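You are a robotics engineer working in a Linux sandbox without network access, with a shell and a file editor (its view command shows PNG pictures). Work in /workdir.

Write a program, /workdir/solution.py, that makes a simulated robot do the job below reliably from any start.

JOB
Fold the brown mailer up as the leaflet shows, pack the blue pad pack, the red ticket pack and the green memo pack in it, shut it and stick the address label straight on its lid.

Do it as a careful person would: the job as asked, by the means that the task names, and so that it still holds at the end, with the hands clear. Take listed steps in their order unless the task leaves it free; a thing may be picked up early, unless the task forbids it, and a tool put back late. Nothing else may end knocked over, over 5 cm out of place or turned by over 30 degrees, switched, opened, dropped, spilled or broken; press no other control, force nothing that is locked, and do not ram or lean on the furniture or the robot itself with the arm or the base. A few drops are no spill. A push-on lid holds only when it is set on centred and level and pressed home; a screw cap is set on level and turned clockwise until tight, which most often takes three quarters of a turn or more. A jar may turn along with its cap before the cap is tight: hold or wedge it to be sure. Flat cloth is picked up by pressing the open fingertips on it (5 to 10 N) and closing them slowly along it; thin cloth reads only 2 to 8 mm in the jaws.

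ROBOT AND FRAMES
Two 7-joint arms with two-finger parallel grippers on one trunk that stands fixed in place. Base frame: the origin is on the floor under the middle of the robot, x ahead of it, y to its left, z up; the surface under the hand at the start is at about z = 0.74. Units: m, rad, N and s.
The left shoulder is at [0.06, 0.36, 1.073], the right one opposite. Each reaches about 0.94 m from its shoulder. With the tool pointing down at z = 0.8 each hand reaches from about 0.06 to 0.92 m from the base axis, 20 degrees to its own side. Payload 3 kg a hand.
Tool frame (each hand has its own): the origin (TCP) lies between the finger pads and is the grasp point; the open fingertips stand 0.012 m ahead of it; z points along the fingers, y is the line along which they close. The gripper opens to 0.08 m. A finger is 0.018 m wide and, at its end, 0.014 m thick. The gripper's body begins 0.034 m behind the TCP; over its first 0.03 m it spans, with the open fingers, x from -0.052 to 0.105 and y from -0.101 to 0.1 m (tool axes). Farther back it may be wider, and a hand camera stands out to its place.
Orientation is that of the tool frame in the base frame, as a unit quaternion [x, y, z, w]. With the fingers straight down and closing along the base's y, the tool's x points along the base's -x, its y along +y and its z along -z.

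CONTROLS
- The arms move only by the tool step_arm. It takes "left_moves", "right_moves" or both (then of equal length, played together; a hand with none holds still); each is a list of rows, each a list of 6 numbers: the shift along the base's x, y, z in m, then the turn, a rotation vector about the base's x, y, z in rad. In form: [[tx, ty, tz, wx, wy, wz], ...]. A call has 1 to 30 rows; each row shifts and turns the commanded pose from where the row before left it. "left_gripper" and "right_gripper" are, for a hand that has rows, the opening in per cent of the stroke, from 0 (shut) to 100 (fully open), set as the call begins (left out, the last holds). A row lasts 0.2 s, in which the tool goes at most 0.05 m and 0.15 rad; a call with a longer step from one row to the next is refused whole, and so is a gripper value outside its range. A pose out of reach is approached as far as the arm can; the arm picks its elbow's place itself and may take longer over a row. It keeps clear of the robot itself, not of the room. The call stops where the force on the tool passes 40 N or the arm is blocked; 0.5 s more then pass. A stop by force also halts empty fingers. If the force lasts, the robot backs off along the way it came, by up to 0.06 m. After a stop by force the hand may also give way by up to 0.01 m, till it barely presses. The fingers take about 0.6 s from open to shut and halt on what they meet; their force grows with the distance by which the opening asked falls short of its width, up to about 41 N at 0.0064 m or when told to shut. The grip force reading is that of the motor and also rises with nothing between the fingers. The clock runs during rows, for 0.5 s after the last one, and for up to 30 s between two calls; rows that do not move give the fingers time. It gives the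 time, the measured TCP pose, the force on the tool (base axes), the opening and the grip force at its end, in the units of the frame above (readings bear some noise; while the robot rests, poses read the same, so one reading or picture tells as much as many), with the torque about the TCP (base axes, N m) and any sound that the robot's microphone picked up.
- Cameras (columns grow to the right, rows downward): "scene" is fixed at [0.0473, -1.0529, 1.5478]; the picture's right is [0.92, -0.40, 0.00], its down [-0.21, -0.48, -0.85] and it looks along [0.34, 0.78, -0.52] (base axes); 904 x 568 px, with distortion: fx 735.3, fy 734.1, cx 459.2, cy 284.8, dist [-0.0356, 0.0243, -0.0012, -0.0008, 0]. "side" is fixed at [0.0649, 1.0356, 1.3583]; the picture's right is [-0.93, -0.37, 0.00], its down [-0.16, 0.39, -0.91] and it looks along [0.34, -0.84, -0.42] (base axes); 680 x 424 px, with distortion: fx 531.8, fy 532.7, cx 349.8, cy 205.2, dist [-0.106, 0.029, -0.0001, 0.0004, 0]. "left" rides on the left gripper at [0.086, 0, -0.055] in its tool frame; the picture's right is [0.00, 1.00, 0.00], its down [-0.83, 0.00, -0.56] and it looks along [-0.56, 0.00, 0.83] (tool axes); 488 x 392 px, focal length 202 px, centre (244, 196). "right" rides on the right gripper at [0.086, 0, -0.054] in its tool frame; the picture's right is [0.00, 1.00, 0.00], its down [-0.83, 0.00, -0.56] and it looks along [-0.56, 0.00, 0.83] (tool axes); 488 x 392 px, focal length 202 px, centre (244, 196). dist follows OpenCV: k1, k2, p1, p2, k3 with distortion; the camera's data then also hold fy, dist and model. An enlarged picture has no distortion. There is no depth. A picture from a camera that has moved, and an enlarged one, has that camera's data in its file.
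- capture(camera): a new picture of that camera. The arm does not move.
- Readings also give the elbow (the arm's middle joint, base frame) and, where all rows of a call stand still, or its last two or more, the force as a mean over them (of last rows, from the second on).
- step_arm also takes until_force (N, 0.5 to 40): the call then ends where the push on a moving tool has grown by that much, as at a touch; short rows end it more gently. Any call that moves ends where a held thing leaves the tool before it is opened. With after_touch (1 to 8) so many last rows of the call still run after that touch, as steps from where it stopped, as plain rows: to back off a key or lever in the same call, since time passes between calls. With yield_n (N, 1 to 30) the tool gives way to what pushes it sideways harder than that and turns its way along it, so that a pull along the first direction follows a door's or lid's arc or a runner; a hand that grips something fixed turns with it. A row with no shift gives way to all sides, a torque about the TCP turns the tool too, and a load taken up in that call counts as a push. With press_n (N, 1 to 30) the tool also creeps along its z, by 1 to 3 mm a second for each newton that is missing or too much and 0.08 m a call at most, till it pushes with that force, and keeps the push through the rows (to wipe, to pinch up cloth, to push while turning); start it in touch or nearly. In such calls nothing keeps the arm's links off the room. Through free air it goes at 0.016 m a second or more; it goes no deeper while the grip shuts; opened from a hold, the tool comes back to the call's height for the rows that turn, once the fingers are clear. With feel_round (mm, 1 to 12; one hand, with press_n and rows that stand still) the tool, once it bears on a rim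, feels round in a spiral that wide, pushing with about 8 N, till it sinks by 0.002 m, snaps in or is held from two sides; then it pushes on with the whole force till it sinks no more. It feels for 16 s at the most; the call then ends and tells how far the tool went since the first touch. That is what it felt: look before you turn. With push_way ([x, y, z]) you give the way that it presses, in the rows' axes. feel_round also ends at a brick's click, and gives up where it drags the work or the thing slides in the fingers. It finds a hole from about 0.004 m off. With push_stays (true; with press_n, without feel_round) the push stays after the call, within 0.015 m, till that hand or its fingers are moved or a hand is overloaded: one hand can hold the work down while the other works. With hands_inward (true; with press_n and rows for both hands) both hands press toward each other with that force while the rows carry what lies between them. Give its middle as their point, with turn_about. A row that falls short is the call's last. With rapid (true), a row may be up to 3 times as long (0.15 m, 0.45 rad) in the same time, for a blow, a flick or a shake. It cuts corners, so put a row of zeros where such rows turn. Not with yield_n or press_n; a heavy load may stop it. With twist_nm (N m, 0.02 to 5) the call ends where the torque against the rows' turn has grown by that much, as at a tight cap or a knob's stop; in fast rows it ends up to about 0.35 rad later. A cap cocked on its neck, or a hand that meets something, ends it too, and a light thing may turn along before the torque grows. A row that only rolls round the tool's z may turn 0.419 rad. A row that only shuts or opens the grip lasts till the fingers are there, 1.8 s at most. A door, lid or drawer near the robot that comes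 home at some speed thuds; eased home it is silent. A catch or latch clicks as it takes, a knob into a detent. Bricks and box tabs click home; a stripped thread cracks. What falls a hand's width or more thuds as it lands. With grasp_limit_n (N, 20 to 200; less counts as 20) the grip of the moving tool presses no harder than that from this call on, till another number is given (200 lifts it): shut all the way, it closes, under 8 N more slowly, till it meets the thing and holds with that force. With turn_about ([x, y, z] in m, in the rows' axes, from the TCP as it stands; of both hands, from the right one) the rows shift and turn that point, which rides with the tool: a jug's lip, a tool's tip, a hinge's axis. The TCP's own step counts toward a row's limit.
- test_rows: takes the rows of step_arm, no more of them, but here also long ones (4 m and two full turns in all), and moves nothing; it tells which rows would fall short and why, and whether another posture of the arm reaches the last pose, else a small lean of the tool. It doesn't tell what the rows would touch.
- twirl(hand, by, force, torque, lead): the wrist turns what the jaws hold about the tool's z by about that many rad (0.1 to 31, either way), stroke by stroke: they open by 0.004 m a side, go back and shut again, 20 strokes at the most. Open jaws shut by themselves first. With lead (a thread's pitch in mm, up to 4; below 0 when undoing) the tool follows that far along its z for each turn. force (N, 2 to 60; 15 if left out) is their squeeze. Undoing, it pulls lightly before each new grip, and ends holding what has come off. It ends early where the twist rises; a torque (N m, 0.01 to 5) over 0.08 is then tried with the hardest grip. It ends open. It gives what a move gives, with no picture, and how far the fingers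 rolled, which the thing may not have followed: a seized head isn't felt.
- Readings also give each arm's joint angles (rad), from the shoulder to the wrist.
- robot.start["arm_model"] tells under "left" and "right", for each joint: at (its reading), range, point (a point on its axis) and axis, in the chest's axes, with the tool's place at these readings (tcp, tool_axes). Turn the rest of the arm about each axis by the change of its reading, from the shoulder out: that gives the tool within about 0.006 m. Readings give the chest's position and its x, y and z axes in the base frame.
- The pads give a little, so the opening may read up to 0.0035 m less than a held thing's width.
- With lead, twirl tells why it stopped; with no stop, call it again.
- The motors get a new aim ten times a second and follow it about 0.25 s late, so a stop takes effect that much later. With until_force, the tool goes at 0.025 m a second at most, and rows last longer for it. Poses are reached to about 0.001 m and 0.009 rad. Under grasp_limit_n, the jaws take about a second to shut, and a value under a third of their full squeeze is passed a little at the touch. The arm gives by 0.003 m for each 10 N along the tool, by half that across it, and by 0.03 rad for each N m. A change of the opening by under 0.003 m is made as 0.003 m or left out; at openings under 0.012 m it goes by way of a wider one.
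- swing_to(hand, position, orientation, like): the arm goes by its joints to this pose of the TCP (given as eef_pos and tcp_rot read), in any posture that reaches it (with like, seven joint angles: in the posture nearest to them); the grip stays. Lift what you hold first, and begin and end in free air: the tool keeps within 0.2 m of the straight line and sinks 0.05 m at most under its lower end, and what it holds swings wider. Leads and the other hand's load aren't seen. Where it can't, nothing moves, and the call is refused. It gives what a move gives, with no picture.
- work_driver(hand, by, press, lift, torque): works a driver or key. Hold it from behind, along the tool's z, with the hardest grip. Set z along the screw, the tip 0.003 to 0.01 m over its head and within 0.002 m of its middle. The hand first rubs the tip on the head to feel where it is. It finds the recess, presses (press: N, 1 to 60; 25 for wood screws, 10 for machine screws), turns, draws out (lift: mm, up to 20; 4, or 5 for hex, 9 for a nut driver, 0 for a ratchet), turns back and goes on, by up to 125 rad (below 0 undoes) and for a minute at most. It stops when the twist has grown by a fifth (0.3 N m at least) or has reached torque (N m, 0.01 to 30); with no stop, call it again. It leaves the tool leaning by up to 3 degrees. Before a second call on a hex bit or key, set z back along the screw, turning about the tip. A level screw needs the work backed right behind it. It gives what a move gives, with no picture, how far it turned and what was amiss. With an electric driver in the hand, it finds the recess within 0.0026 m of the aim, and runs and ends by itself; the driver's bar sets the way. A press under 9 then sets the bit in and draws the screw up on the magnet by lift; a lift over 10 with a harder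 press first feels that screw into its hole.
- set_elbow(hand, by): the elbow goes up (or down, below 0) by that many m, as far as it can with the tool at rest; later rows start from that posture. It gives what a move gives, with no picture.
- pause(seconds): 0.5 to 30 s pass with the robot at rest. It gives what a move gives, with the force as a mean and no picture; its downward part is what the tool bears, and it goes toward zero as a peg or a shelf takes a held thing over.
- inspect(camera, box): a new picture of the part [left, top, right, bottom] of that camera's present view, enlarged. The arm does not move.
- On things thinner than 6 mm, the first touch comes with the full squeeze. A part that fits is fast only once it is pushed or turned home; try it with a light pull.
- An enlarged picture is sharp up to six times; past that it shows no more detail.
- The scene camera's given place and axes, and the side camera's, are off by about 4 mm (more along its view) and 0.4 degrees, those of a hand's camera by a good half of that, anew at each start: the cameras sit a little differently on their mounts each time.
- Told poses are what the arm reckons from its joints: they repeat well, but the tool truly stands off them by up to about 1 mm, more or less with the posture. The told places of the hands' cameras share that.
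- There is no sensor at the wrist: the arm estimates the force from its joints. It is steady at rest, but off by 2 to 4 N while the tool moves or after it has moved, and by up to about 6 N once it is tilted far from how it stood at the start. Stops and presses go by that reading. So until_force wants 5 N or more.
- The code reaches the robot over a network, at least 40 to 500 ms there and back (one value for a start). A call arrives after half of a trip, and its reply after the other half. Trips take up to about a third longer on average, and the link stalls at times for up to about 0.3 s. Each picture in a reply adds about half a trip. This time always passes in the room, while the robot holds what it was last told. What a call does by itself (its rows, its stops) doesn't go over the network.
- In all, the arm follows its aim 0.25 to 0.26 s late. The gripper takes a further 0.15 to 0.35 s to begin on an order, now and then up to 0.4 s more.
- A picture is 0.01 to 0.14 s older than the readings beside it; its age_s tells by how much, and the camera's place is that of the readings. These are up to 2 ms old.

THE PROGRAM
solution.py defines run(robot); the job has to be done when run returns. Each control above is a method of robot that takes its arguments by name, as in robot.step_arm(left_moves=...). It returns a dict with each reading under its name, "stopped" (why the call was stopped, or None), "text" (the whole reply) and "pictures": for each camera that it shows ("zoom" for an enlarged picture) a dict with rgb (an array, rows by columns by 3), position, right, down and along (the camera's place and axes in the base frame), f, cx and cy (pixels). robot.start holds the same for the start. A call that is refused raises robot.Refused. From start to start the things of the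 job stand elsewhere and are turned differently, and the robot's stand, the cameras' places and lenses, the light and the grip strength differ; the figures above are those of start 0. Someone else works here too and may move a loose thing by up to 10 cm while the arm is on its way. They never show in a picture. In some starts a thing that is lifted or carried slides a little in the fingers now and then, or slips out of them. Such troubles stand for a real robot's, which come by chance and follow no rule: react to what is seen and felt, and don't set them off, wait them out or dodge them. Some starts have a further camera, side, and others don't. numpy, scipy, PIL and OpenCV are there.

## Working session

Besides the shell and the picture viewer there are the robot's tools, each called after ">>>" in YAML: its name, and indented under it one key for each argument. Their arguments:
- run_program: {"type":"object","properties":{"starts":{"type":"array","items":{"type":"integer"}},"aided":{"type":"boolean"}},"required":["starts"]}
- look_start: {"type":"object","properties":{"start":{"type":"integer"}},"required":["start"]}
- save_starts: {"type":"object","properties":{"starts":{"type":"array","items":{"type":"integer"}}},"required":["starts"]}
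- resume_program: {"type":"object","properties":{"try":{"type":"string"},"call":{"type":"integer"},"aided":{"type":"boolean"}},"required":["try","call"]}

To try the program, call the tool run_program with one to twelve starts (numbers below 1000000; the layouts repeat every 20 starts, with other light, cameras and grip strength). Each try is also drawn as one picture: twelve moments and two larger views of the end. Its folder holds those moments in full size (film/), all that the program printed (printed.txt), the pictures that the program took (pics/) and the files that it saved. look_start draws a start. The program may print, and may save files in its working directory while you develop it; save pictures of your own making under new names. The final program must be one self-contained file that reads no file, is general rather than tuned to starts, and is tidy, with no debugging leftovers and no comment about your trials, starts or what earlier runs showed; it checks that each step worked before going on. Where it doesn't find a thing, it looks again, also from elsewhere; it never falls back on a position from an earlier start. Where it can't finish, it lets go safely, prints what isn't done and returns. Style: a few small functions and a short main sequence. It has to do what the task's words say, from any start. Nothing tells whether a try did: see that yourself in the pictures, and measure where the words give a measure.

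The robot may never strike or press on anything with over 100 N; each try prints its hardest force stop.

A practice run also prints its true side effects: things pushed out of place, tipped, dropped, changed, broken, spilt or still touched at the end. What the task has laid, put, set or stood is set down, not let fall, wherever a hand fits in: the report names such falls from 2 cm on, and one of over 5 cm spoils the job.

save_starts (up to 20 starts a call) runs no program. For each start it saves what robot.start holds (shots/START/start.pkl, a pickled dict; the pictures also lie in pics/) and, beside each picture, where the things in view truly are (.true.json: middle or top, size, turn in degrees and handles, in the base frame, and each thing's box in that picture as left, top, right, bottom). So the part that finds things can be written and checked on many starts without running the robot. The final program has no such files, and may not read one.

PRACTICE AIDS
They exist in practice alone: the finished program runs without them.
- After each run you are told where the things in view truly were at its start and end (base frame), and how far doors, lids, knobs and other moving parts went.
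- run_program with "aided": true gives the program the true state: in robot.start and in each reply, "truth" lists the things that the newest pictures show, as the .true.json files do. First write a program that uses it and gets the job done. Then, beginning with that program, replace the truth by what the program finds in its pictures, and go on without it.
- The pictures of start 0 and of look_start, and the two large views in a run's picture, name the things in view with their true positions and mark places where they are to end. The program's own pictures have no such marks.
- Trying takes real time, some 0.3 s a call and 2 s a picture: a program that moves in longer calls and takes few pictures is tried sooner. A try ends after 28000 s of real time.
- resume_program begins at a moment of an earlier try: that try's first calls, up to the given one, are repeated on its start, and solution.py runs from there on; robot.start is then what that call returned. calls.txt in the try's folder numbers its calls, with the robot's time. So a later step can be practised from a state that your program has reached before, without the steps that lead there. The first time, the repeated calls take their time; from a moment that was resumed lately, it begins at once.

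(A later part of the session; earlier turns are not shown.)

>>> run_program:
  starts: [100,101,102,103,104,105,106,107]

```text
start 100: the program ran to its end; ended at 1200 s after 538 calls; force stops 0; side effects: none; picture: runs/095_start100/film.png
truly, at the start (base frame, m): brown mailer middle [0.363, -0.102, 0.741], turned -110.0 degrees; blue pad pack middle [0.436, 0.201, 0.748], turned 97.0 degrees; brown mailer inside top [0.367, -0.104, 0.743], turned -110.0 degrees; red ticket pack middle [0.605, 0.192, 0.748], turned 84.0 degrees; green memo pack middle [0.326, 0.205, 0.748], turned 75.0 degrees; address label middle [0.532, -0.34, 0.816], turned -80.0 degrees; brown mailer left inner wall middle [0.43, 0.082, 0.741], turned to -0.0 degrees (shut 90.0, open 0.0); brown mailer left wall top middle [0.417, 0.046, 0.741], turned to -0.0 degrees (shut 90.0, open 0.0); label feeder middle [0.584, -0.33, 0.777], turned -80.0 degrees; brown mailer left outer wall middle [0.404, 0.01, 0.741], turned to -0.0 degrees (shut 90.0, open 0.0); brown mailer left front ear middle [0.318, 0.023, 0.741], turned to -0.0 degrees (shut 90.0, open 0.0); brown mailer right lid wing middle [0.492, -0.253, 0.741], turned to 0.0 degrees (shut 90.0, open 0.0); brown mailer left back ear middle [0.479, -0.035, 0.741], turned to 0.0 degrees (shut 90.0, open 0.0); brown mailer tuck flap middle [0.602, -0.189, 0.741], turned to -0.0 degrees (shut 90.0, open 0.0); brown mailer lid middle [0.526, -0.161, 0.741], turned to -0.0 degrees (shut 90.0, open 0.0); brown mailer right back ear middle [0.409, -0.228, 0.741], turned to 0.0 degrees (shut 90.0, open 0.0)
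truly, at the end (base frame, m): brown mailer middle [0.498, -0.006, 0.741], turned -91.0 degrees; blue pad pack middle [0.499, -0.008, 0.751], turned -90.0 degrees; brown mailer inside top [0.502, -0.006, 0.743], turned -91.0 degrees; red ticket pack middle [0.498, -0.005, 0.767], turned 89.0 degrees; green memo pack middle [0.498, -0.003, 0.783], turned 89.0 degrees; address label middle [0.501, -0.025, 0.812], turned -92.0 degrees; label feeder middle [0.584, -0.33, 0.777], turned -80.0 degrees; brown mailer right wall top middle [0.496, -0.086, 0.812], turned to 90.5 degrees (shut 90.0, open 0.0); brown mailer left wall top middle [0.5, 0.074, 0.813], turned to 88.3 degrees (shut 90.0, open 0.0); brown mailer right outer wall middle [0.496, -0.09, 0.777], turned to 89.6 degrees (shut 90.0, open 0.0); brown mailer right lid wing middle [0.499, -0.079, 0.784], turned to 89.2 degrees (shut 90.0, open 0.0); brown mailer right front ear middle [0.467, -0.085, 0.776], turned to 89.7 degrees (shut 90.0, open 0.0); brown mailer left outer wall middle [0.5, 0.077, 0.777], turned to 89.6 degrees (shut 90.0, open 0.0); brown mailer right inner wall middle [0.496, -0.083, 0.778], turned to 88.9 degrees (shut 90.0, open 0.0); brown mailer left front ear middle [0.471, 0.075, 0.776], turned to 89.5 degrees (shut 90.0, open 0.0); brown mailer left lid wing middle [0.502, 0.066, 0.784], turned to 89.2 degrees (shut 90.0, open 0.0)
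truly, parts that move: brown mailer left inner wall turns from 90 (shut) to 0 (open) degrees: -0 at the start, -0 to 109.7 on the way, 91.2 at the end; brown mailer left wall top turns from 90 (shut) to 0 (open) degrees: -0 at the start, -0 to 93.3 on the way, 88.3 at the end; brown mailer left outer wall turns from 90 (shut) to 0 (open) degrees: -0 at the start, -0 to 90.4 on the way, 89.6 at the end; brown mailer left front ear turns from 90 (shut) to 0 (open) degrees: -0 at the start, -10.7 to 150.9 on the way, 89.5 at the end; brown mailer right lid wing turns from 90 (shut) to 0 (open) degrees: 0 at the start, -11.6 to 160.9 on the way, 89.2 at the end; brown mailer left back ear turns from 90 (shut) to 0 (open) degrees: 0 at the start, -20.8 to 151.7 on the way, 89.5 at the end; brown mailer tuck flap turns from 90 (shut) to 0 (open) degrees: -0 at the start, -0 to 113.8 on the way, 88.1 at the end; brown mailer lid turns from 90 (shut) to 0 (open) degrees: -0 at the start, -102.4 to 91.5 on the way, 91.5 at the end
   #216 squeeze_side stopped in row 5 (left hand): the held thing left the tool; the commanded pose is now the  []
   #279 squeeze_side stopped in row 5 (right hand): the held thing left the tool; the commanded pose is now the []
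END #538 1200s cpu 74

start 101: the program ran to its end; ended at 249 s after 82 calls; force stops 0; side effects: none; picture: runs/095_start101/film.png
truly, at the start (base frame, m): brown mailer middle [0.408, -0.011, 0.741], turned -88.0 degrees; blue pad pack middle [0.54, 0.321, 0.748], turned -169.0 degrees; brown mailer inside top [0.412, -0.011, 0.743], turned -88.0 degrees; red ticket pack middle [0.585, 0.218, 0.748], turned -166.0 degrees; green memo pack middle [0.34, 0.358, 0.748], turned 65.0 degrees; address label middle [0.501, -0.231, 0.816], turned -75.0 degrees; brown mailer right outer wall middle [0.413, -0.13, 0.741], turned to -0.0 degrees (shut 90.0, open 0.0); brown mailer front wall middle [0.321, -0.015, 0.741], turned to 0.0 degrees (shut 90.0, open 0.0); brown mailer back wall middle [0.495, -0.007, 0.741], turned to -0.0 degrees (shut 90.0, open 0.0); brown mailer right front ear middle [0.327, -0.117, 0.741], turned to -0.0 degrees (shut 90.0, open 0.0); brown mailer right back ear middle [0.497, -0.11, 0.741], turned to 0.0 degrees (shut 90.0, open 0.0); brown mailer right wall top middle [0.414, -0.169, 0.741], turned to -0.0 degrees (shut 90.0, open 0.0); brown mailer right inner wall middle [0.416, -0.207, 0.741], turned to -0.0 degrees (shut 90.0, open 0.0); brown mailer left outer wall middle [0.403, 0.108, 0.741], turned to -0.0 degrees (shut 90.0, open 0.0); brown mailer left front ear middle [0.318, 0.088, 0.741], turned to -0.0 degrees (shut 90.0, open 0.0); label feeder middle [0.552, -0.217, 0.777], turned -75.0 degrees
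truly, at the end (base frame, m): brown mailer middle [0.408, -0.011, 0.741], turned -88.0 degrees; blue pad pack middle [0.679, 0.281, 0.748], turned 113.0 degrees; brown mailer inside top [0.412, -0.011, 0.743], turned -88.0 degrees; red ticket pack middle [0.678, 0.399, 0.748], turned -180.0 degrees; green memo pack middle [0.34, 0.358, 0.748], turned 65.0 degrees; address label middle [0.501, -0.231, 0.816], turned -75.0 degrees; label feeder middle [0.552, -0.217, 0.777], turned -75.0 degrees; brown mailer right inner wall middle [0.416, -0.207, 0.741], turned to -0.0 degrees (shut 90.0, open 0.0); brown mailer left inner wall middle [0.399, 0.185, 0.741], turned to -0.0 degrees (shut 90.0, open 0.0); brown mailer right wall top middle [0.414, -0.169, 0.741], turned to -0.0 degrees (shut 90.0, open 0.0); brown mailer left wall top middle [0.401, 0.147, 0.741], turned to -0.0 degrees (shut 90.0, open 0.0); brown mailer right outer wall middle [0.413, -0.13, 0.741], turned to -0.0 degrees (shut 90.0, open 0.0); brown mailer left outer wall middle [0.403, 0.108, 0.741], turned to -0.0 degrees (shut 90.0, open 0.0); brown mailer left back ear middle [0.489, 0.095, 0.741], turned to 0.0 degrees (shut 90.0, open 0.0); brown mailer right back ear middle [0.497, -0.11, 0.741], turned to 0.0 degrees (shut 90.0, open 0.0); brown mailer left lid wing middle [0.575, 0.094, 0.741], turned to 0.0 degrees (shut 90.0, open 0.0)
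truly, parts that move: brown mailer right outer wall turns from 90 (shut) to 0 (open) degrees: -0 at the start, -0 to -0 on the way, -0 at the end; brown mailer front wall turns from 90 (shut) to 0 (open) degrees: 0 at the start, 0 to 0 on the way, 0 at the end; brown mailer back wall turns from 90 (shut) to 0 (open) degrees: -0 at the start, -0 to -0 on the way, -0 at the end; brown mailer right front ear turns from 90 (shut) to 0 (open) degrees: -0 at the start, -0 to -0 on the way, -0 at the end; brown mailer right back ear turns from 90 (shut) to 0 (open) degrees: 0 at the start, 0 to 0 on the way, 0 at the end; brown mailer right wall top turns from 90 (shut) to 0 (open) degrees: -0 at the start, -0 to -0 on the way, -0 at the end; brown mailer right inner wall turns from 90 (shut) to 0 (open) degrees: -0 at the start, -0 to -0 on the way, -0 at the end; brown mailer left outer wall turns from 90 (shut) to 0 (open) degrees: -0 at the start, -0 to -0 on the way, -0 at the end
 #44 127s make_room red NOT FOUND [680. 400.   0.] q0.00 s0.58
 #47 138s make_room red NOT FOUND [680. 400.   0.] q0.00 s0.58
 #50 149s make_room red NOT FOUND [680. 400.   0.] q0.00 s0.58
make room: cannot find the red ticket pack
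 #52 149s make_room red NOT FOUND [680. 400.   0.] q0.00 s0.58
 #55 164s make_room red NOT FOUND [680. 400.   0.] q0.00 s0.58
 #58 174s make_room red NOT FOUND [680. 400.   0.] q0.00 s0.58
make room: cannot find the red ticket pack
 #60 174s make_room red NOT FOUND [680. 400.   0.] q0.00 s0.50
 #63 189s make_room red NOT FOUND [680. 400.   0.] q0.00 s0.50
 #66 199s make_room red NOT FOUND [680. 400.   0.] q0.00 s0.50
make room: cannot find the red ticket pack
 #68 199s make_room red NOT FOUND [680. 400.   0.] q0.00 s0.50
 #71 213s make_room red NOT FOUND [680. 400.   0.] q0.00 s0.50
 #74 224s make_room red NOT FOUND [680. 400.   0.] q0.00 s0.50
make room: cannot find the red ticket pack
 #76 224s make_room red NOT FOUND [680. 400.   0.] q0.00 s0.67
 #79 238s make_room red NOT FOUND [680. 400.   0.] q0.00 s0.67
 #82 248s make_room red NOT FOUND [680. 400.   0.] q0.00 s0.67
make room: cannot find the red ticket pack
NOT DONE

start 102: the program ran to its end; ended at 1305 s after 542 calls; force stops 0; side effects: none; picture: runs/095_start102/film.png
truly, at the start (base frame, m): brown mailer middle [0.443, 0.019, 0.741], turned -109.0 degrees; blue pad pack middle [0.642, 0.255, 0.748], turned 174.0 degrees; brown mailer inside top [0.447, 0.018, 0.743], turned -109.0 degrees; red ticket pack middle [0.639, 0.143, 0.748], turned -17.0 degrees; green memo pack middle [0.401, 0.231, 0.748], turned -96.0 degrees; address label middle [0.655, -0.303, 0.816], turned -58.0 degrees; label feeder middle [0.7, -0.275, 0.777], turned -58.0 degrees; brown mailer right lid wing middle [0.574, -0.129, 0.741], turned to 0.0 degrees (shut 90.0, open 0.0); brown mailer right back ear middle [0.491, -0.106, 0.741], turned to 0.0 degrees (shut 90.0, open 0.0); brown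 mailer lid middle [0.606, -0.037, 0.741], turned to -0.0 degrees (shut 90.0, open 0.0); brown mailer tuck flap middle [0.683, -0.063, 0.741], turned to -0.0 degrees (shut 90.0, open 0.0); brown mailer right inner wall middle [0.38, -0.166, 0.741], turned to -0.0 degrees (shut 90.0, open 0.0); brown mailer right wall top middle [0.392, -0.13, 0.741], turned to -0.0 degrees (shut 90.0, open 0.0); brown mailer right outer wall middle [0.404, -0.093, 0.741], turned to -0.0 degrees (shut 90.0, open 0.0); brown mailer back wall middle [0.525, -0.009, 0.741], turned to -0.0 degrees (shut 90.0, open 0.0); brown mailer left inner wall middle [0.506, 0.204, 0.741], turned to -0.0 degrees (shut 90.0, open 0.0)
truly, at the end (base frame, m): brown mailer middle [0.503, 0.002, 0.741], turned -90.0 degrees; blue pad pack middle [0.503, 0.002, 0.751], turned -90.0 degrees; brown mailer inside top [0.507, 0.002, 0.743], turned -90.0 degrees; red ticket pack middle [0.502, 0.002, 0.767], turned 89.0 degrees; green memo pack middle [0.503, 0.005, 0.783], turned -91.0 degrees; address label middle [0.504, -0.016, 0.812], turned -90.0 degrees; brown mailer right wall top middle [0.502, -0.078, 0.812], turned to 91.0 degrees (shut 90.0, open 0.0); brown mailer left wall top middle [0.503, 0.082, 0.813], turned to 87.0 degrees (shut 90.0, open 0.0); brown mailer right outer wall middle [0.502, -0.082, 0.777], turned to 89.6 degrees (shut 90.0, open 0.0); brown mailer left outer wall middle [0.503, 0.085, 0.777], turned to 89.6 degrees (shut 90.0, open 0.0); brown mailer right front ear middle [0.473, -0.078, 0.776], turned to 89.5 degrees (shut 90.0, open 0.0); brown mailer left front ear middle [0.474, 0.082, 0.776], turned to 89.5 degrees (shut 90.0, open 0.0); brown mailer right lid wing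 middle [0.505, -0.069, 0.784], turned to 93.0 degrees (shut 90.0, open 0.0); brown mailer right inner wall middle [0.502, -0.074, 0.778], turned to 88.5 degrees (shut 90.0, open 0.0); brown mailer left lid wing middle [0.505, 0.073, 0.784], turned to 91.9 degrees (shut 90.0, open 0.0); brown mailer left inner wall middle [0.503, 0.078, 0.778], turned to 92.4 degrees (shut 90.0, open 0.0)
truly, parts that move: brown mailer right lid wing turns from 90 (shut) to 0 (open) degrees: 0 at the start, -12.6 to 167.1 on the way, 93 at the end; brown mailer right back ear turns from 90 (shut) to 0 (open) degrees: 0 at the start, -22.9 to 167.1 on the way, 90 at the end; brown mailer lid turns from 90 (shut) to 0 (open) degrees: -0 at the start, -101.5 to 91.5 on the way, 91.5 at the end; brown mailer tuck flap turns from 90 (shut) to 0 (open) degrees: -0 at the start, -0 to 114.4 on the way, 88.1 at the end; brown mailer right inner wall turns from 90 (shut) to 0 (open) degrees: -0 at the start, -0 to 119.7 on the way, 88.5 at the end; brown mailer right wall top turns from 90 (shut) to 0 (open) degrees: -0 at the start, -0.4 to 98.9 on the way, 91 at the end; brown mailer right outer wall turns from 90 (shut) to 0 (open) degrees: -0 at the start, -0 to 90.4 on the way, 89.6 at the end; brown mailer back wall turns from 90 (shut) to 0 (open) degrees: -0 at the start, -0 to 146.2 on the way, 91 at the end
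 #161 397s locate_all blue NOT FOUND [679.5 270.2 -23.4] q1.00 s0.50
 #161 397s locate_all red NOT FOUND [530.5 288.4 -22.6] q0.00 s0.25
   #207 squeeze_side stopped in row 3 (left hand): the held thing left the tool; the commanded pose is now the  []
   #213 squeeze_side stopped in row 4 (left hand): the held thing left the tool; the commanded pose is now the  []
   #215 squeeze_side stopped in row 4 (left hand): the held thing left the tool; the commanded pose is now the  []
   #276 squeeze_side stopped in row 5 (right hand): the held thing left the tool; the commanded pose is now the []
   #278 squeeze_side stopped in row 3 (right hand): the held thing left the tool; the commanded pose is now the []
END #542 1304s cpu 73

start 103: the program ran to its end; ended at 416 s after 145 calls; force stops 0; side effects: none; picture: runs/095_start103/film.png
truly, at the start (base frame, m): brown mailer middle [0.373, -0.021, 0.741], turned -95.0 degrees; blue pad pack middle [0.555, 0.289, 0.748], turned 167.0 degrees; brown mailer inside top [0.377, -0.021, 0.743], turned -95.0 degrees; red ticket pack middle [0.641, 0.172, 0.748], turned -15.0 degrees; green memo pack middle [0.341, 0.314, 0.748], turned 158.0 degrees; address label middle [0.529, -0.271, 0.816], turned -108.0 degrees; brown mailer right lid wing middle [0.534, -0.135, 0.741], turned to 0.0 degrees (shut 90.0, open 0.0); brown mailer lid middle [0.544, -0.037, 0.741], turned to -0.0 degrees (shut 90.0, open 0.0); brown mailer right back ear middle [0.448, -0.131, 0.741], turned to 0.0 degrees (shut 90.0, open 0.0); brown mailer back wall middle [0.459, -0.029, 0.741], turned to -0.0 degrees (shut 90.0, open 0.0); brown mailer tuck flap middle [0.625, -0.045, 0.741], turned to -0.0 degrees (shut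 90.0, open 0.0); label feeder middle [0.579, -0.288, 0.777], turned -108.0 degrees; brown mailer left lid wing middle [0.553, 0.061, 0.741], turned to 0.0 degrees (shut 90.0, open 0.0); brown mailer right outer wall middle [0.361, -0.139, 0.741], turned to -0.0 degrees (shut 90.0, open 0.0); brown mailer right wall top middle [0.358, -0.178, 0.741], turned to -0.0 degrees (shut 90.0, open 0.0); brown mailer left back ear middle [0.467, 0.073, 0.741], turned to 0.0 degrees (shut 90.0, open 0.0)
truly, at the end (base frame, m): brown mailer middle [0.376, -0.017, 0.763], turned -99.0 degrees; blue pad pack middle [0.555, 0.289, 0.748], turned 167.0 degrees; brown mailer inside top [0.38, -0.018, 0.762], turned -99.0 degrees; red ticket pack middle [0.641, 0.172, 0.748], turned -15.0 degrees; green memo pack middle [0.341, 0.314, 0.748], turned 158.0 degrees; address label middle [0.529, -0.271, 0.816], turned -108.0 degrees; label feeder middle [0.579, -0.288, 0.777], turned -108.0 degrees; brown mailer left inner wall middle [0.406, 0.176, 0.763], turned to -0.0 degrees (shut 90.0, open 0.0); brown mailer left wall top middle [0.401, 0.139, 0.763], turned to -0.0 degrees (shut 90.0, open 0.0); brown mailer left front ear middle [0.355, 0.09, 0.816], turned to -0.9 degrees (shut 90.0, open 0.0); brown mailer right inner wall middle [0.346, -0.21, 0.762], turned to -0.0 degrees (shut 90.0, open 0.0); brown mailer right wall top middle [0.352, -0.173, 0.763], turned to -0.1 degrees (shut 90.0, open 0.0); brown mailer right front ear middle [0.323, -0.113, 0.816], turned to -0.9 degrees (shut 90.0, open 0.0); brown mailer left outer wall middle [0.394, 0.101, 0.763], turned to 0.2 degrees (shut 90.0, open 0.0); brown mailer right lid wing middle [0.526, -0.14, 0.742], turned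 to 0.3 degrees (shut 90.0, open 0.0); brown mailer right outer wall middle [0.358, -0.135, 0.763], turned to -0.0 degrees (shut 90.0, open 0.0)
truly, parts that move: brown mailer right lid wing turns from 90 (shut) to 0 (open) degrees: 0 at the start, 0 to 0.3 on the way, 0.3 at the end; brown mailer lid turns from 90 (shut) to 0 (open) degrees: -0 at the start, -0 to 1.1 on the way, 0.3 at the end; brown mailer right back ear turns from 90 (shut) to 0 (open) degrees: 0 at the start, 0 to 0 on the way, 0 at the end; brown mailer back wall turns from 90 (shut) to 0 (open) degrees: -0 at the start, -0 to 62.5 on the way, 23.2 at the end; brown mailer tuck flap turns from 90 (shut) to 0 (open) degrees: -0 at the start, -0 to 0.1 on the way, 0.1 at the end; brown mailer left lid wing turns from 90 (shut) to 0 (open) degrees: 0 at the start, -0.8 to 0.3 on the way, 0.3 at the end; brown mailer right outer wall turns from 90 (shut) to 0 (open) degrees: -0 at the start, -0 to 0.6 on the way, -0 at the end; brown mailer right wall top turns from 90 (shut) to 0 (open) degrees: -0 at the start, -0.1 to -0 on the way, -0.1 at the end
 #104 250s pin brown NOT FOUND [370.3 -15.2 -10. ] q0.31 s0.38 
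 #107 257s pin brown NOT FOUND [370.3 -15.2 -10. ] q0.31 s0.38 
 #110 270s pin brown NOT FOUND [370.3 -15.2 -10. ] q0.20 s0.38 
raise the back wall: cannot find the brown mailer
 #115 286s locate_all brown NOT FOUND [370.3 -15.2 -10. ] q0.33 s0.41 
 #118 300s locate_all brown NOT FOUND [370.3 -15.2 -10. ] q0.41 s0.41 
 #121 313s locate_all brown NOT FOUND [370.3 -15.2 -10. ] q0.45 s0.41 
raise the back wall: cannot find the brown mailer
 #123 313s locate_all brown NOT FOUND [370.3 -15.2 -10. ] q0.31 s0.39 
 #126 334s locate_all brown NOT FOUND [370.3 -15.2 -10. ] q0.33 s0.39 
 #129 348s locate_all brown NOT FOUND [370.3 -15.2 -10. ] q0.45 s0.39 
raise the back wall: cannot find the brown mailer
 #131 348s locate_all brown NOT FOUND [370.3 -15.2 -10. ] q0.31 s0.41 
 #134 369s locate_all brown NOT FOUND [370.3 -15.2 -10. ] q0.39 s0.41 
 #137 382s locate_all brown NOT FOUND [370.3 -15.2 -10. ] q0.44 s0.41 
raise the back wall: cannot find the brown mailer
 #139 382s locate_all brown NOT FOUND [370.3 -15.2 -10. ] q0.32 s0.39 
 #142 403s locate_all brown NOT FOUND [370.3 -15.2 -10. ] q0.37 s0.39 
 #145 416s locate_all brown NOT FOUND [370.3 -15.2 -10. ] q0.44 s0.39 
raise the back wall: cannot find the brown mailer
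NOT DONE

start 104: the program ran to its end; ended at 1211 s after 498 calls; force stops 0; side effects: none; picture: runs/095_start104/film.png
truly, at the start (base frame, m): brown mailer middle [0.526, 0.002, 0.741], turned -77.0 degrees; blue pad pack middle [0.634, 0.336, 0.748], turned -149.0 degrees; brown mailer inside top [0.529, 0.003, 0.743], turned -77.0 degrees; red ticket pack middle [0.63, 0.238, 0.748], turned 179.0 degrees; green memo pack middle [0.443, 0.35, 0.748], turned -125.0 degrees; address label middle [0.632, -0.226, 0.816], turned -82.0 degrees; brown mailer right outer wall middle [0.553, -0.114, 0.741], turned to -0.0 degrees (shut 90.0, open 0.0); brown mailer right wall top middle [0.562, -0.151, 0.741], turned to -0.0 degrees (shut 90.0, open 0.0); brown mailer right front ear middle [0.466, -0.117, 0.741], turned to -0.0 degrees (shut 90.0, open 0.0); brown mailer right inner wall middle [0.57, -0.188, 0.741], turned to -0.0 degrees (shut 90.0, open 0.0); brown mailer right back ear middle [0.632, -0.078, 0.741], turned to 0.0 degrees (shut 90.0, open 0.0); label feeder middle [0.685, -0.219, 0.777], turned -82.0 degrees; brown mailer front wall middle [0.441, -0.017, 0.741], turned to 0.0 degrees (shut 90.0, open 0.0); brown mailer back wall middle [0.61, 0.022, 0.741], turned to -0.0 degrees (shut 90.0, open 0.0); brown mailer right lid wing middle [0.715, -0.054, 0.741], turned to 0.0 degrees (shut 90.0, open 0.0); brown mailer left front ear middle [0.419, 0.083, 0.741], turned to -0.0 degrees (shut 90.0, open 0.0)
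truly, at the end (base frame, m): brown mailer middle [0.5, 0.001, 0.741], turned -90.0 degrees; blue pad pack middle [0.5, 0.002, 0.751], turned -89.0 degrees; brown mailer inside top [0.504, 0.001, 0.743], turned -90.0 degrees; red ticket pack middle [0.499, 0.003, 0.767], turned -90.0 degrees; green memo pack middle [0.499, 0.006, 0.783], turned -91.0 degrees; address label middle [0.503, -0.017, 0.812], turned -90.0 degrees; brown mailer right wall top middle [0.5, -0.079, 0.812], turned to 90.5 degrees (shut 90.0, open 0.0); brown mailer left wall top middle [0.501, 0.081, 0.813], turned to 89.9 degrees (shut 90.0, open 0.0); brown mailer right outer wall middle [0.5, -0.082, 0.777], turned to 89.6 degrees (shut 90.0, open 0.0); brown mailer right front ear middle [0.471, -0.079, 0.776], turned to 89.7 degrees (shut 90.0, open 0.0); brown mailer left outer wall middle [0.501, 0.085, 0.777], turned to 89.6 degrees (shut 90.0, open 0.0); brown mailer right lid wing middle [0.502, -0.069, 0.784], turned to 93.5 degrees (shut 90.0, open 0.0); brown mailer left front ear middle [0.472, 0.082, 0.776], turned to 89.5 degrees (shut 90.0, open 0.0); brown mailer right inner wall middle [0.5, -0.075, 0.778], turned to 88.9 degrees (shut 90.0, open 0.0); brown mailer left lid wing middle [0.503, 0.073, 0.784], turned to 89.9 degrees (shut 90.0, open 0.0); brown mailer left inner wall middle [0.501, 0.078, 0.778], turned to 89.5 degrees (shut 90.0, open 0.0)
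truly, parts that move: brown mailer right outer wall turns from 90 (shut) to 0 (open) degrees: -0 at the start, -0 to 90.4 on the way, 89.6 at the end; brown mailer right wall top turns from 90 (shut) to 0 (open) degrees: -0 at the start, -0.5 to 98.7 on the way, 90.5 at the end; brown mailer right front ear turns from 90 (shut) to 0 (open) degrees: -0 at the start, -11.6 to 154.4 on the way, 89.7 at the end; brown mailer right inner wall turns from 90 (shut) to 0 (open) degrees: -0 at the start, -0 to 120 on the way, 88.9 at the end; brown mailer right back ear turns from 90 (shut) to 0 (open) degrees: 0 at the start, -22.5 to 166 on the way, 90 at the end; brown mailer front wall turns from 90 (shut) to 0 (open) degrees: 0 at the start, 0 to 140.7 on the way, 89.3 at the end; brown mailer back wall turns from 90 (shut) to 0 (open) degrees: -0 at the start, -0 to 146.1 on the way, 91.1 at the end; brown mailer right lid wing turns from 90 (shut) to 0 (open) degrees: 0 at the start, -12.6 to 167.4 on the way, 93.5 at the end
   #171 squeeze_side stopped in row 5 (left hand): the held thing left the tool; the commanded pose is now the  []
 #187 488s locate_all blue NOT FOUND [632.5 336.2  30.7] q0.39 s0.17
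 #187 488s locate_all green NOT FOUND [441.9 348.9  54.4] q0.83 s0.17
   #237 squeeze_side stopped in row 5 (right hand): the held thing left the tool; the commanded pose is now the []
 #277 718s locate_all blue NOT FOUND [629.3 341.   31.5] q1.00 s0.17
 #277 718s locate_all green NOT FOUND [441.2 350.7  55.2] q0.00 s0.17
END #498 1210s cpu 74

start 105: the program ran to its end; ended at 1257 s after 533 calls; force stops 2, the hardest at 40 N; side effects: none; picture: runs/095_start105/film.png
truly, at the start (base frame, m): brown mailer middle [0.409, 0.103, 0.741], turned -94.0 degrees; blue pad pack middle [0.614, 0.412, 0.748], turned -138.0 degrees; brown mailer inside top [0.413, 0.103, 0.743], turned -94.0 degrees; red ticket pack middle [0.605, 0.283, 0.748], turned 180.0 degrees; green memo pack middle [0.392, 0.375, 0.748], turned 18.0 degrees; address label middle [0.559, -0.188, 0.816], turned -75.0 degrees; brown mailer right wall top middle [0.398, -0.054, 0.741], turned to -0.0 degrees (shut 90.0, open 0.0); brown mailer left inner wall middle [0.422, 0.298, 0.741], turned to -0.0 degrees (shut 90.0, open 0.0); brown mailer right inner wall middle [0.396, -0.092, 0.741], turned to -0.0 degrees (shut 90.0, open 0.0); brown mailer right outer wall middle [0.401, -0.016, 0.741], turned to -0.0 degrees (shut 90.0, open 0.0); brown mailer right back ear middle [0.487, -0.005, 0.741], turned to 0.0 degrees (shut 90.0, open 0.0); brown mailer right front ear middle [0.317, 0.006, 0.741], turned to -0.0 degrees (shut 90.0, open 0.0); brown mailer left wall top middle [0.419, 0.261, 0.741], turned to -0.0 degrees (shut 90.0, open 0.0); brown mailer left back ear middle [0.501, 0.2, 0.741], turned to 0.0 degrees (shut 90.0, open 0.0); brown mailer left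 outer wall middle [0.417, 0.222, 0.741], turned to -0.0 degrees (shut 90.0, open 0.0); brown mailer right lid wing middle [0.574, -0.006, 0.741], turned to 0.0 degrees (shut 90.0, open 0.0)
truly, at the end (base frame, m): brown mailer middle [0.504, -0.001, 0.741], turned -90.0 degrees; blue pad pack middle [0.504, 0.0, 0.751], turned -89.0 degrees; brown mailer inside top [0.508, -0.001, 0.743], turned -90.0 degrees; red ticket pack middle [0.504, 0.002, 0.767], turned -90.0 degrees; green memo pack middle [0.504, 0.003, 0.783], turned 90.0 degrees; address label middle [0.51, -0.02, 0.812], turned -90.0 degrees; brown mailer right wall top middle [0.503, -0.081, 0.812], turned to 90.4 degrees (shut 90.0, open 0.0); brown mailer left wall top middle [0.504, 0.08, 0.813], turned to 87.3 degrees (shut 90.0, open 0.0); label feeder middle [0.611, -0.174, 0.777], turned -75.0 degrees; brown mailer right outer wall middle [0.503, -0.084, 0.777], turned to 89.6 degrees (shut 90.0, open 0.0); brown mailer right front ear middle [0.474, -0.08, 0.776], turned to 89.7 degrees (shut 90.0, open 0.0); brown mailer right lid wing middle [0.506, -0.073, 0.784], turned to 90.1 degrees (shut 90.0, open 0.0); brown mailer right inner wall middle [0.503, -0.077, 0.778], turned to 89.0 degrees (shut 90.0, open 0.0); brown mailer left outer wall middle [0.504, 0.083, 0.777], turned to 89.6 degrees (shut 90.0, open 0.0); brown mailer left front ear middle [0.475, 0.08, 0.776], turned to 89.5 degrees (shut 90.0, open 0.0); brown mailer right back ear middle [0.531, -0.081, 0.775], turned to 90.0 degrees (shut 90.0, open 0.0)
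truly, parts that move: brown mailer right wall top turns from 90 (shut) to 0 (open) degrees: -0 at the start, -0.6 to 99.2 on the way, 90.4 at the end; brown mailer left inner wall turns from 90 (shut) to 0 (open) degrees: -0 at the start, -0 to 109.6 on the way, 92.1 at the end; brown mailer right inner wall turns from 90 (shut) to 0 (open) degrees: -0 at the start, -0 to 117.9 on the way, 89 at the end; brown mailer right outer wall turns from 90 (shut) to 0 (open) degrees: -0 at the start, -0 to 90.4 on the way, 89.6 at the end; brown mailer right back ear turns from 90 (shut) to 0 (open) degrees: 0 at the start, -21.7 to 164.9 on the way, 90 at the end; brown mailer right front ear turns from 90 (shut) to 0 (open) degrees: -0 at the start, -8.5 to 155.3 on the way, 89.7 at the end; brown mailer left wall top turns from 90 (shut) to 0 (open) degrees: -0 at the start, -0 to 91.4 on the way, 87.3 at the end; brown mailer left back ear turns from 90 (shut) to 0 (open) degrees: 0 at the start, -21.7 to 154.8 on the way, 89.4 at the end
   #38 drag stopped in row 2 (left hand): the force on the tool passed its limit at 40 N (the readings []
   #49 drag stopped in row 16 (left hand): the force on the tool passed its limit at 40 N (the reading []
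 #220 541s locate_all blue NOT FOUND [608.8 416.6  41. ] q0.00 s0.08
 #220 541s locate_all green NOT FOUND [457.8 413.5  22.6] q0.00 s0.42
 #309 772s locate_all blue NOT FOUND [607.6 417.5  42.5] q0.00 s0.58
 #309 772s locate_all green NOT FOUND [458.9 411.9  22.8] q0.00 s0.33
END #533 1256s cpu 79

start 106: the program ran to its end; ended at 1302 s after 545 calls; force stops 0; side effects: none; picture: runs/095_start106/film.png
truly, at the start (base frame, m): brown mailer middle [0.402, 0.108, 0.741], turned -102.0 degrees; blue pad pack middle [0.686, 0.348, 0.748], turned 79.0 degrees; brown mailer inside top [0.406, 0.107, 0.743], turned -102.0 degrees; red ticket pack middle [0.565, 0.309, 0.748], turned 161.0 degrees; green memo pack middle [0.566, 0.422, 0.748], turned 48.0 degrees; address label middle [0.599, -0.173, 0.816], turned -67.0 degrees; label feeder middle [0.648, -0.152, 0.777], turned -67.0 degrees; brown mailer right lid wing middle [0.549, -0.024, 0.741], turned to 0.0 degrees (shut 90.0, open 0.0); brown mailer tuck flap middle [0.651, 0.055, 0.741], turned to -0.0 degrees (shut 90.0, open 0.0); brown mailer lid middle [0.571, 0.072, 0.741], turned to -0.0 degrees (shut 90.0, open 0.0); mailer leaflet middle [0.861, 0.076, 0.873], turned -85.0 degrees; brown mailer right back ear middle [0.464, -0.01, 0.741], turned to 0.0 degrees (shut 90.0, open 0.0); brown mailer left inner wall middle [0.443, 0.299, 0.741], turned to -0.0 degrees (shut 90.0, open 0.0); brown mailer back wall middle [0.487, 0.09, 0.741], turned to -0.0 degrees (shut 90.0, open 0.0); brown mailer left wall top middle [0.435, 0.262, 0.741], turned to -0.0 degrees (shut 90.0, open 0.0); brown mailer left lid wing middle [0.591, 0.168, 0.741], turned to 0.0 degrees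 (shut 90.0, open 0.0)
truly, at the end (base frame, m): brown mailer middle [0.505, 0.003, 0.741], turned -90.0 degrees; blue pad pack middle [0.506, 0.003, 0.751], turned 91.0 degrees; brown mailer inside top [0.509, 0.003, 0.743], turned -90.0 degrees; red ticket pack middle [0.505, 0.007, 0.767], turned -89.0 degrees; green memo pack middle [0.505, 0.007, 0.783], turned 91.0 degrees; address label middle [0.51, -0.017, 0.812], turned -91.0 degrees; brown mailer right wall top middle [0.505, -0.077, 0.812], turned to 90.5 degrees (shut 90.0, open 0.0); brown mailer left wall top middle [0.505, 0.084, 0.813], turned to 88.6 degrees (shut 90.0, open 0.0); brown mailer right outer wall middle [0.505, -0.08, 0.777], turned to 89.6 degrees (shut 90.0, open 0.0); brown mailer right front ear middle [0.476, -0.077, 0.776], turned to 89.8 degrees (shut 90.0, open 0.0); brown mailer right lid wing middle [0.507, -0.068, 0.784], turned to 90.8 degrees (shut 90.0, open 0.0); brown mailer left outer wall middle [0.505, 0.087, 0.777], turned to 89.6 degrees (shut 90.0, open 0.0); brown mailer right inner wall middle [0.505, -0.073, 0.778], turned to 89.0 degrees (shut 90.0, open 0.0); brown mailer left front ear middle [0.476, 0.084, 0.776], turned to 89.5 degrees (shut 90.0, open 0.0); brown mailer left lid wing middle [0.507, 0.075, 0.784], turned to 90.0 degrees (shut 90.0, open 0.0); brown mailer left inner wall middle [0.505, 0.08, 0.778], turned to 90.8 degrees (shut 90.0, open 0.0)
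truly, parts that move: brown mailer right lid wing turns from 90 (shut) to 0 (open) degrees: 0 at the start, -12.8 to 163.5 on the way, 90.8 at the end; brown mailer tuck flap turns from 90 (shut) to 0 (open) degrees: -0 at the start, -0 to 113.5 on the way, 88.1 at the end; brown mailer lid turns from 90 (shut) to 0 (open) degrees: -0 at the start, -102.3 to 91.5 on the way, 91.5 at the end; brown mailer right back ear turns from 90 (shut) to 0 (open) degrees: 0 at the start, -22.1 to 166.3 on the way, 90 at the end; brown mailer left inner wall turns from 90 (shut) to 0 (open) degrees: -0 at the start, -0 to 109.3 on the way, 90.8 at the end; brown mailer back wall turns from 90 (shut) to 0 (open) degrees: -0 at the start, -0 to 145.9 on the way, 91 at the end; brown mailer left wall top turns from 90 (shut) to 0 (open) degrees: -0 at the start, -0 to 92.8 on the way, 88.6 at the end; brown mailer left lid wing turns from 90 (shut) to 0 (open) degrees: 0 at the start, -1.9 to 161.4 on the way, 90 at the end
 #115 259s locate_all red NOT FOUND [436.9 461.5   0.6] q1.00 s0.75
 #231 576s locate_all red NOT FOUND [436.8 465.9   0.8] q0.00 s0.75
 #231 576s locate_all green NOT FOUND [563.9 424.5  48. ] q0.00 s0.25
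 #296 746s locate_all red NOT FOUND [436.8 465.9   0.8] q0.00 s0.71
 #320 807s locate_all blue NOT FOUND [694.5 400.7  45.3] q0.00 s0.50
 #320 807s locate_all red NOT FOUND [436.8 465.9   0.8] q0.00 s0.67
 #320 807s locate_all green NOT FOUND [562.7 423.1  48.2] q0.00 s0.21
 #354 891s locate_all red NOT FOUND [436.8 465.9   0.8] q0.00 s0.67
 #377 937s put_in blue NOT FOUND [694.  400.9  45.3] q0.90 s0.00
 #396 977s put_in red NOT FOUND [436.8 465.9   0.8] q0.00 s0.00
 #412 1014s put_in green NOT FOUND [562.6 423.5  47.8] q0.00 s0.00
END #545 1301s cpu 88

start 107: the program ran to its end; ended at 1482 s after 551 calls; force stops 0; side effects: none; picture: runs/095_start107/film.png
truly, at the start (base frame, m): brown mailer middle [0.492, -0.128, 0.741], turned -91.0 degrees; blue pad pack middle [0.752, 0.134, 0.748], turned 48.0 degrees; brown mailer inside top [0.496, -0.128, 0.743], turned -91.0 degrees; red ticket pack middle [0.393, 0.155, 0.748], turned 97.0 degrees; green memo pack middle [0.542, 0.174, 0.748], turned 7.0 degrees; address label middle [0.59, -0.323, 0.816], turned -101.0 degrees; brown mailer right outer wall middle [0.49, -0.247, 0.741], turned to -0.0 degrees (shut 90.0, open 0.0); brown mailer right wall top middle [0.489, -0.286, 0.741], turned to -0.0 degrees (shut 90.0, open 0.0); brown mailer right inner wall middle [0.489, -0.324, 0.741], turned to -0.0 degrees (shut 90.0, open 0.0); brown mailer right front ear middle [0.405, -0.23, 0.741], turned to -0.0 degrees (shut 90.0, open 0.0); brown mailer right back ear middle [0.576, -0.232, 0.741], turned to 0.0 degrees (shut 90.0, open 0.0); label feeder middle [0.642, -0.333, 0.777], turned -101.0 degrees; brown mailer front wall middle [0.405, -0.127, 0.741], turned to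 0.0 degrees (shut 90.0, open 0.0); brown mailer back wall middle [0.579, -0.129, 0.741], turned to -0.0 degrees (shut 90.0, open 0.0); brown mailer right lid wing middle [0.662, -0.229, 0.741], turned to 0.0 degrees (shut 90.0, open 0.0); brown mailer left inner wall middle [0.494, 0.067, 0.741], turned to -0.0 degrees (shut 90.0, open 0.0)
truly, at the end (base frame, m): brown mailer middle [0.504, 0.003, 0.741], turned -90.0 degrees; blue pad pack middle [0.505, 0.004, 0.751], turned 90.0 degrees; brown mailer inside top [0.508, 0.003, 0.743], turned -90.0 degrees; red ticket pack middle [0.504, 0.006, 0.767], turned -90.0 degrees; green memo pack middle [0.504, 0.006, 0.783], turned -90.0 degrees; address label middle [0.508, -0.017, 0.812], turned -90.0 degrees; brown mailer right wall top middle [0.504, -0.077, 0.812], turned to 90.8 degrees (shut 90.0, open 0.0); brown mailer left wall top middle [0.505, 0.083, 0.813], turned to 86.1 degrees (shut 90.0, open 0.0); label feeder middle [0.642, -0.332, 0.777], turned -101.0 degrees; brown mailer right outer wall middle [0.504, -0.08, 0.777], turned to 89.6 degrees (shut 90.0, open 0.0); brown mailer right front ear middle [0.475, -0.077, 0.776], turned to 89.7 degrees (shut 90.0, open 0.0); brown mailer left outer wall middle [0.505, 0.087, 0.777], turned to 89.6 degrees (shut 90.0, open 0.0); brown mailer right lid wing middle [0.506, -0.069, 0.784], turned to 90.5 degrees (shut 90.0, open 0.0); brown mailer left front ear middle [0.476, 0.084, 0.776], turned to 89.5 degrees (shut 90.0, open 0.0); brown mailer right inner wall middle [0.504, -0.073, 0.778], turned to 88.6 degrees (shut 90.0, open 0.0); brown mailer left lid wing middle [0.507, 0.076, 0.784], turned to 89.2 degrees (shut 90.0, open 0.0)
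truly, parts that move: brown mailer right outer wall turns from 90 (shut) to 0 (open) degrees: -0 at the start, -0 to 90.4 on the way, 89.6 at the end; brown mailer right wall top turns from 90 (shut) to 0 (open) degrees: -0 at the start, -0.4 to 99.2 on the way, 90.8 at the end; brown mailer right inner wall turns from 90 (shut) to 0 (open) degrees: -0 at the start, -0 to 118.6 on the way, 88.6 at the end; brown mailer right front ear turns from 90 (shut) to 0 (open) degrees: -0 at the start, -8.2 to 157 on the way, 89.7 at the end; brown mailer right back ear turns from 90 (shut) to 0 (open) degrees: 0 at the start, -20.5 to 166.4 on the way, 90 at the end; brown mailer front wall turns from 90 (shut) to 0 (open) degrees: 0 at the start, 0 to 139 on the way, 89.3 at the end; brown mailer back wall turns from 90 (shut) to 0 (open) degrees: -0 at the start, -0 to 145.3 on the way, 91.1 at the end; brown mailer right lid wing turns from 90 (shut) to 0 (open) degrees: 0 at the start, -12.7 to 161 on the way, 90.5 at the end
 #41 106s make_room red NOT FOUND [540. 260.   0.] q1.00 s0.83
 #59 148s locate_all red NOT FOUND [539.  260.9   0.9] q1.00 s0.75
   #226 squeeze_side stopped in row 5 (left hand): the held thing left the tool; the commanded pose is now the  []
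   #287 squeeze_side stopped in row 5 (right hand): the held thing left the tool; the commanded pose is now the []
END #551 1480s cpu 76
```

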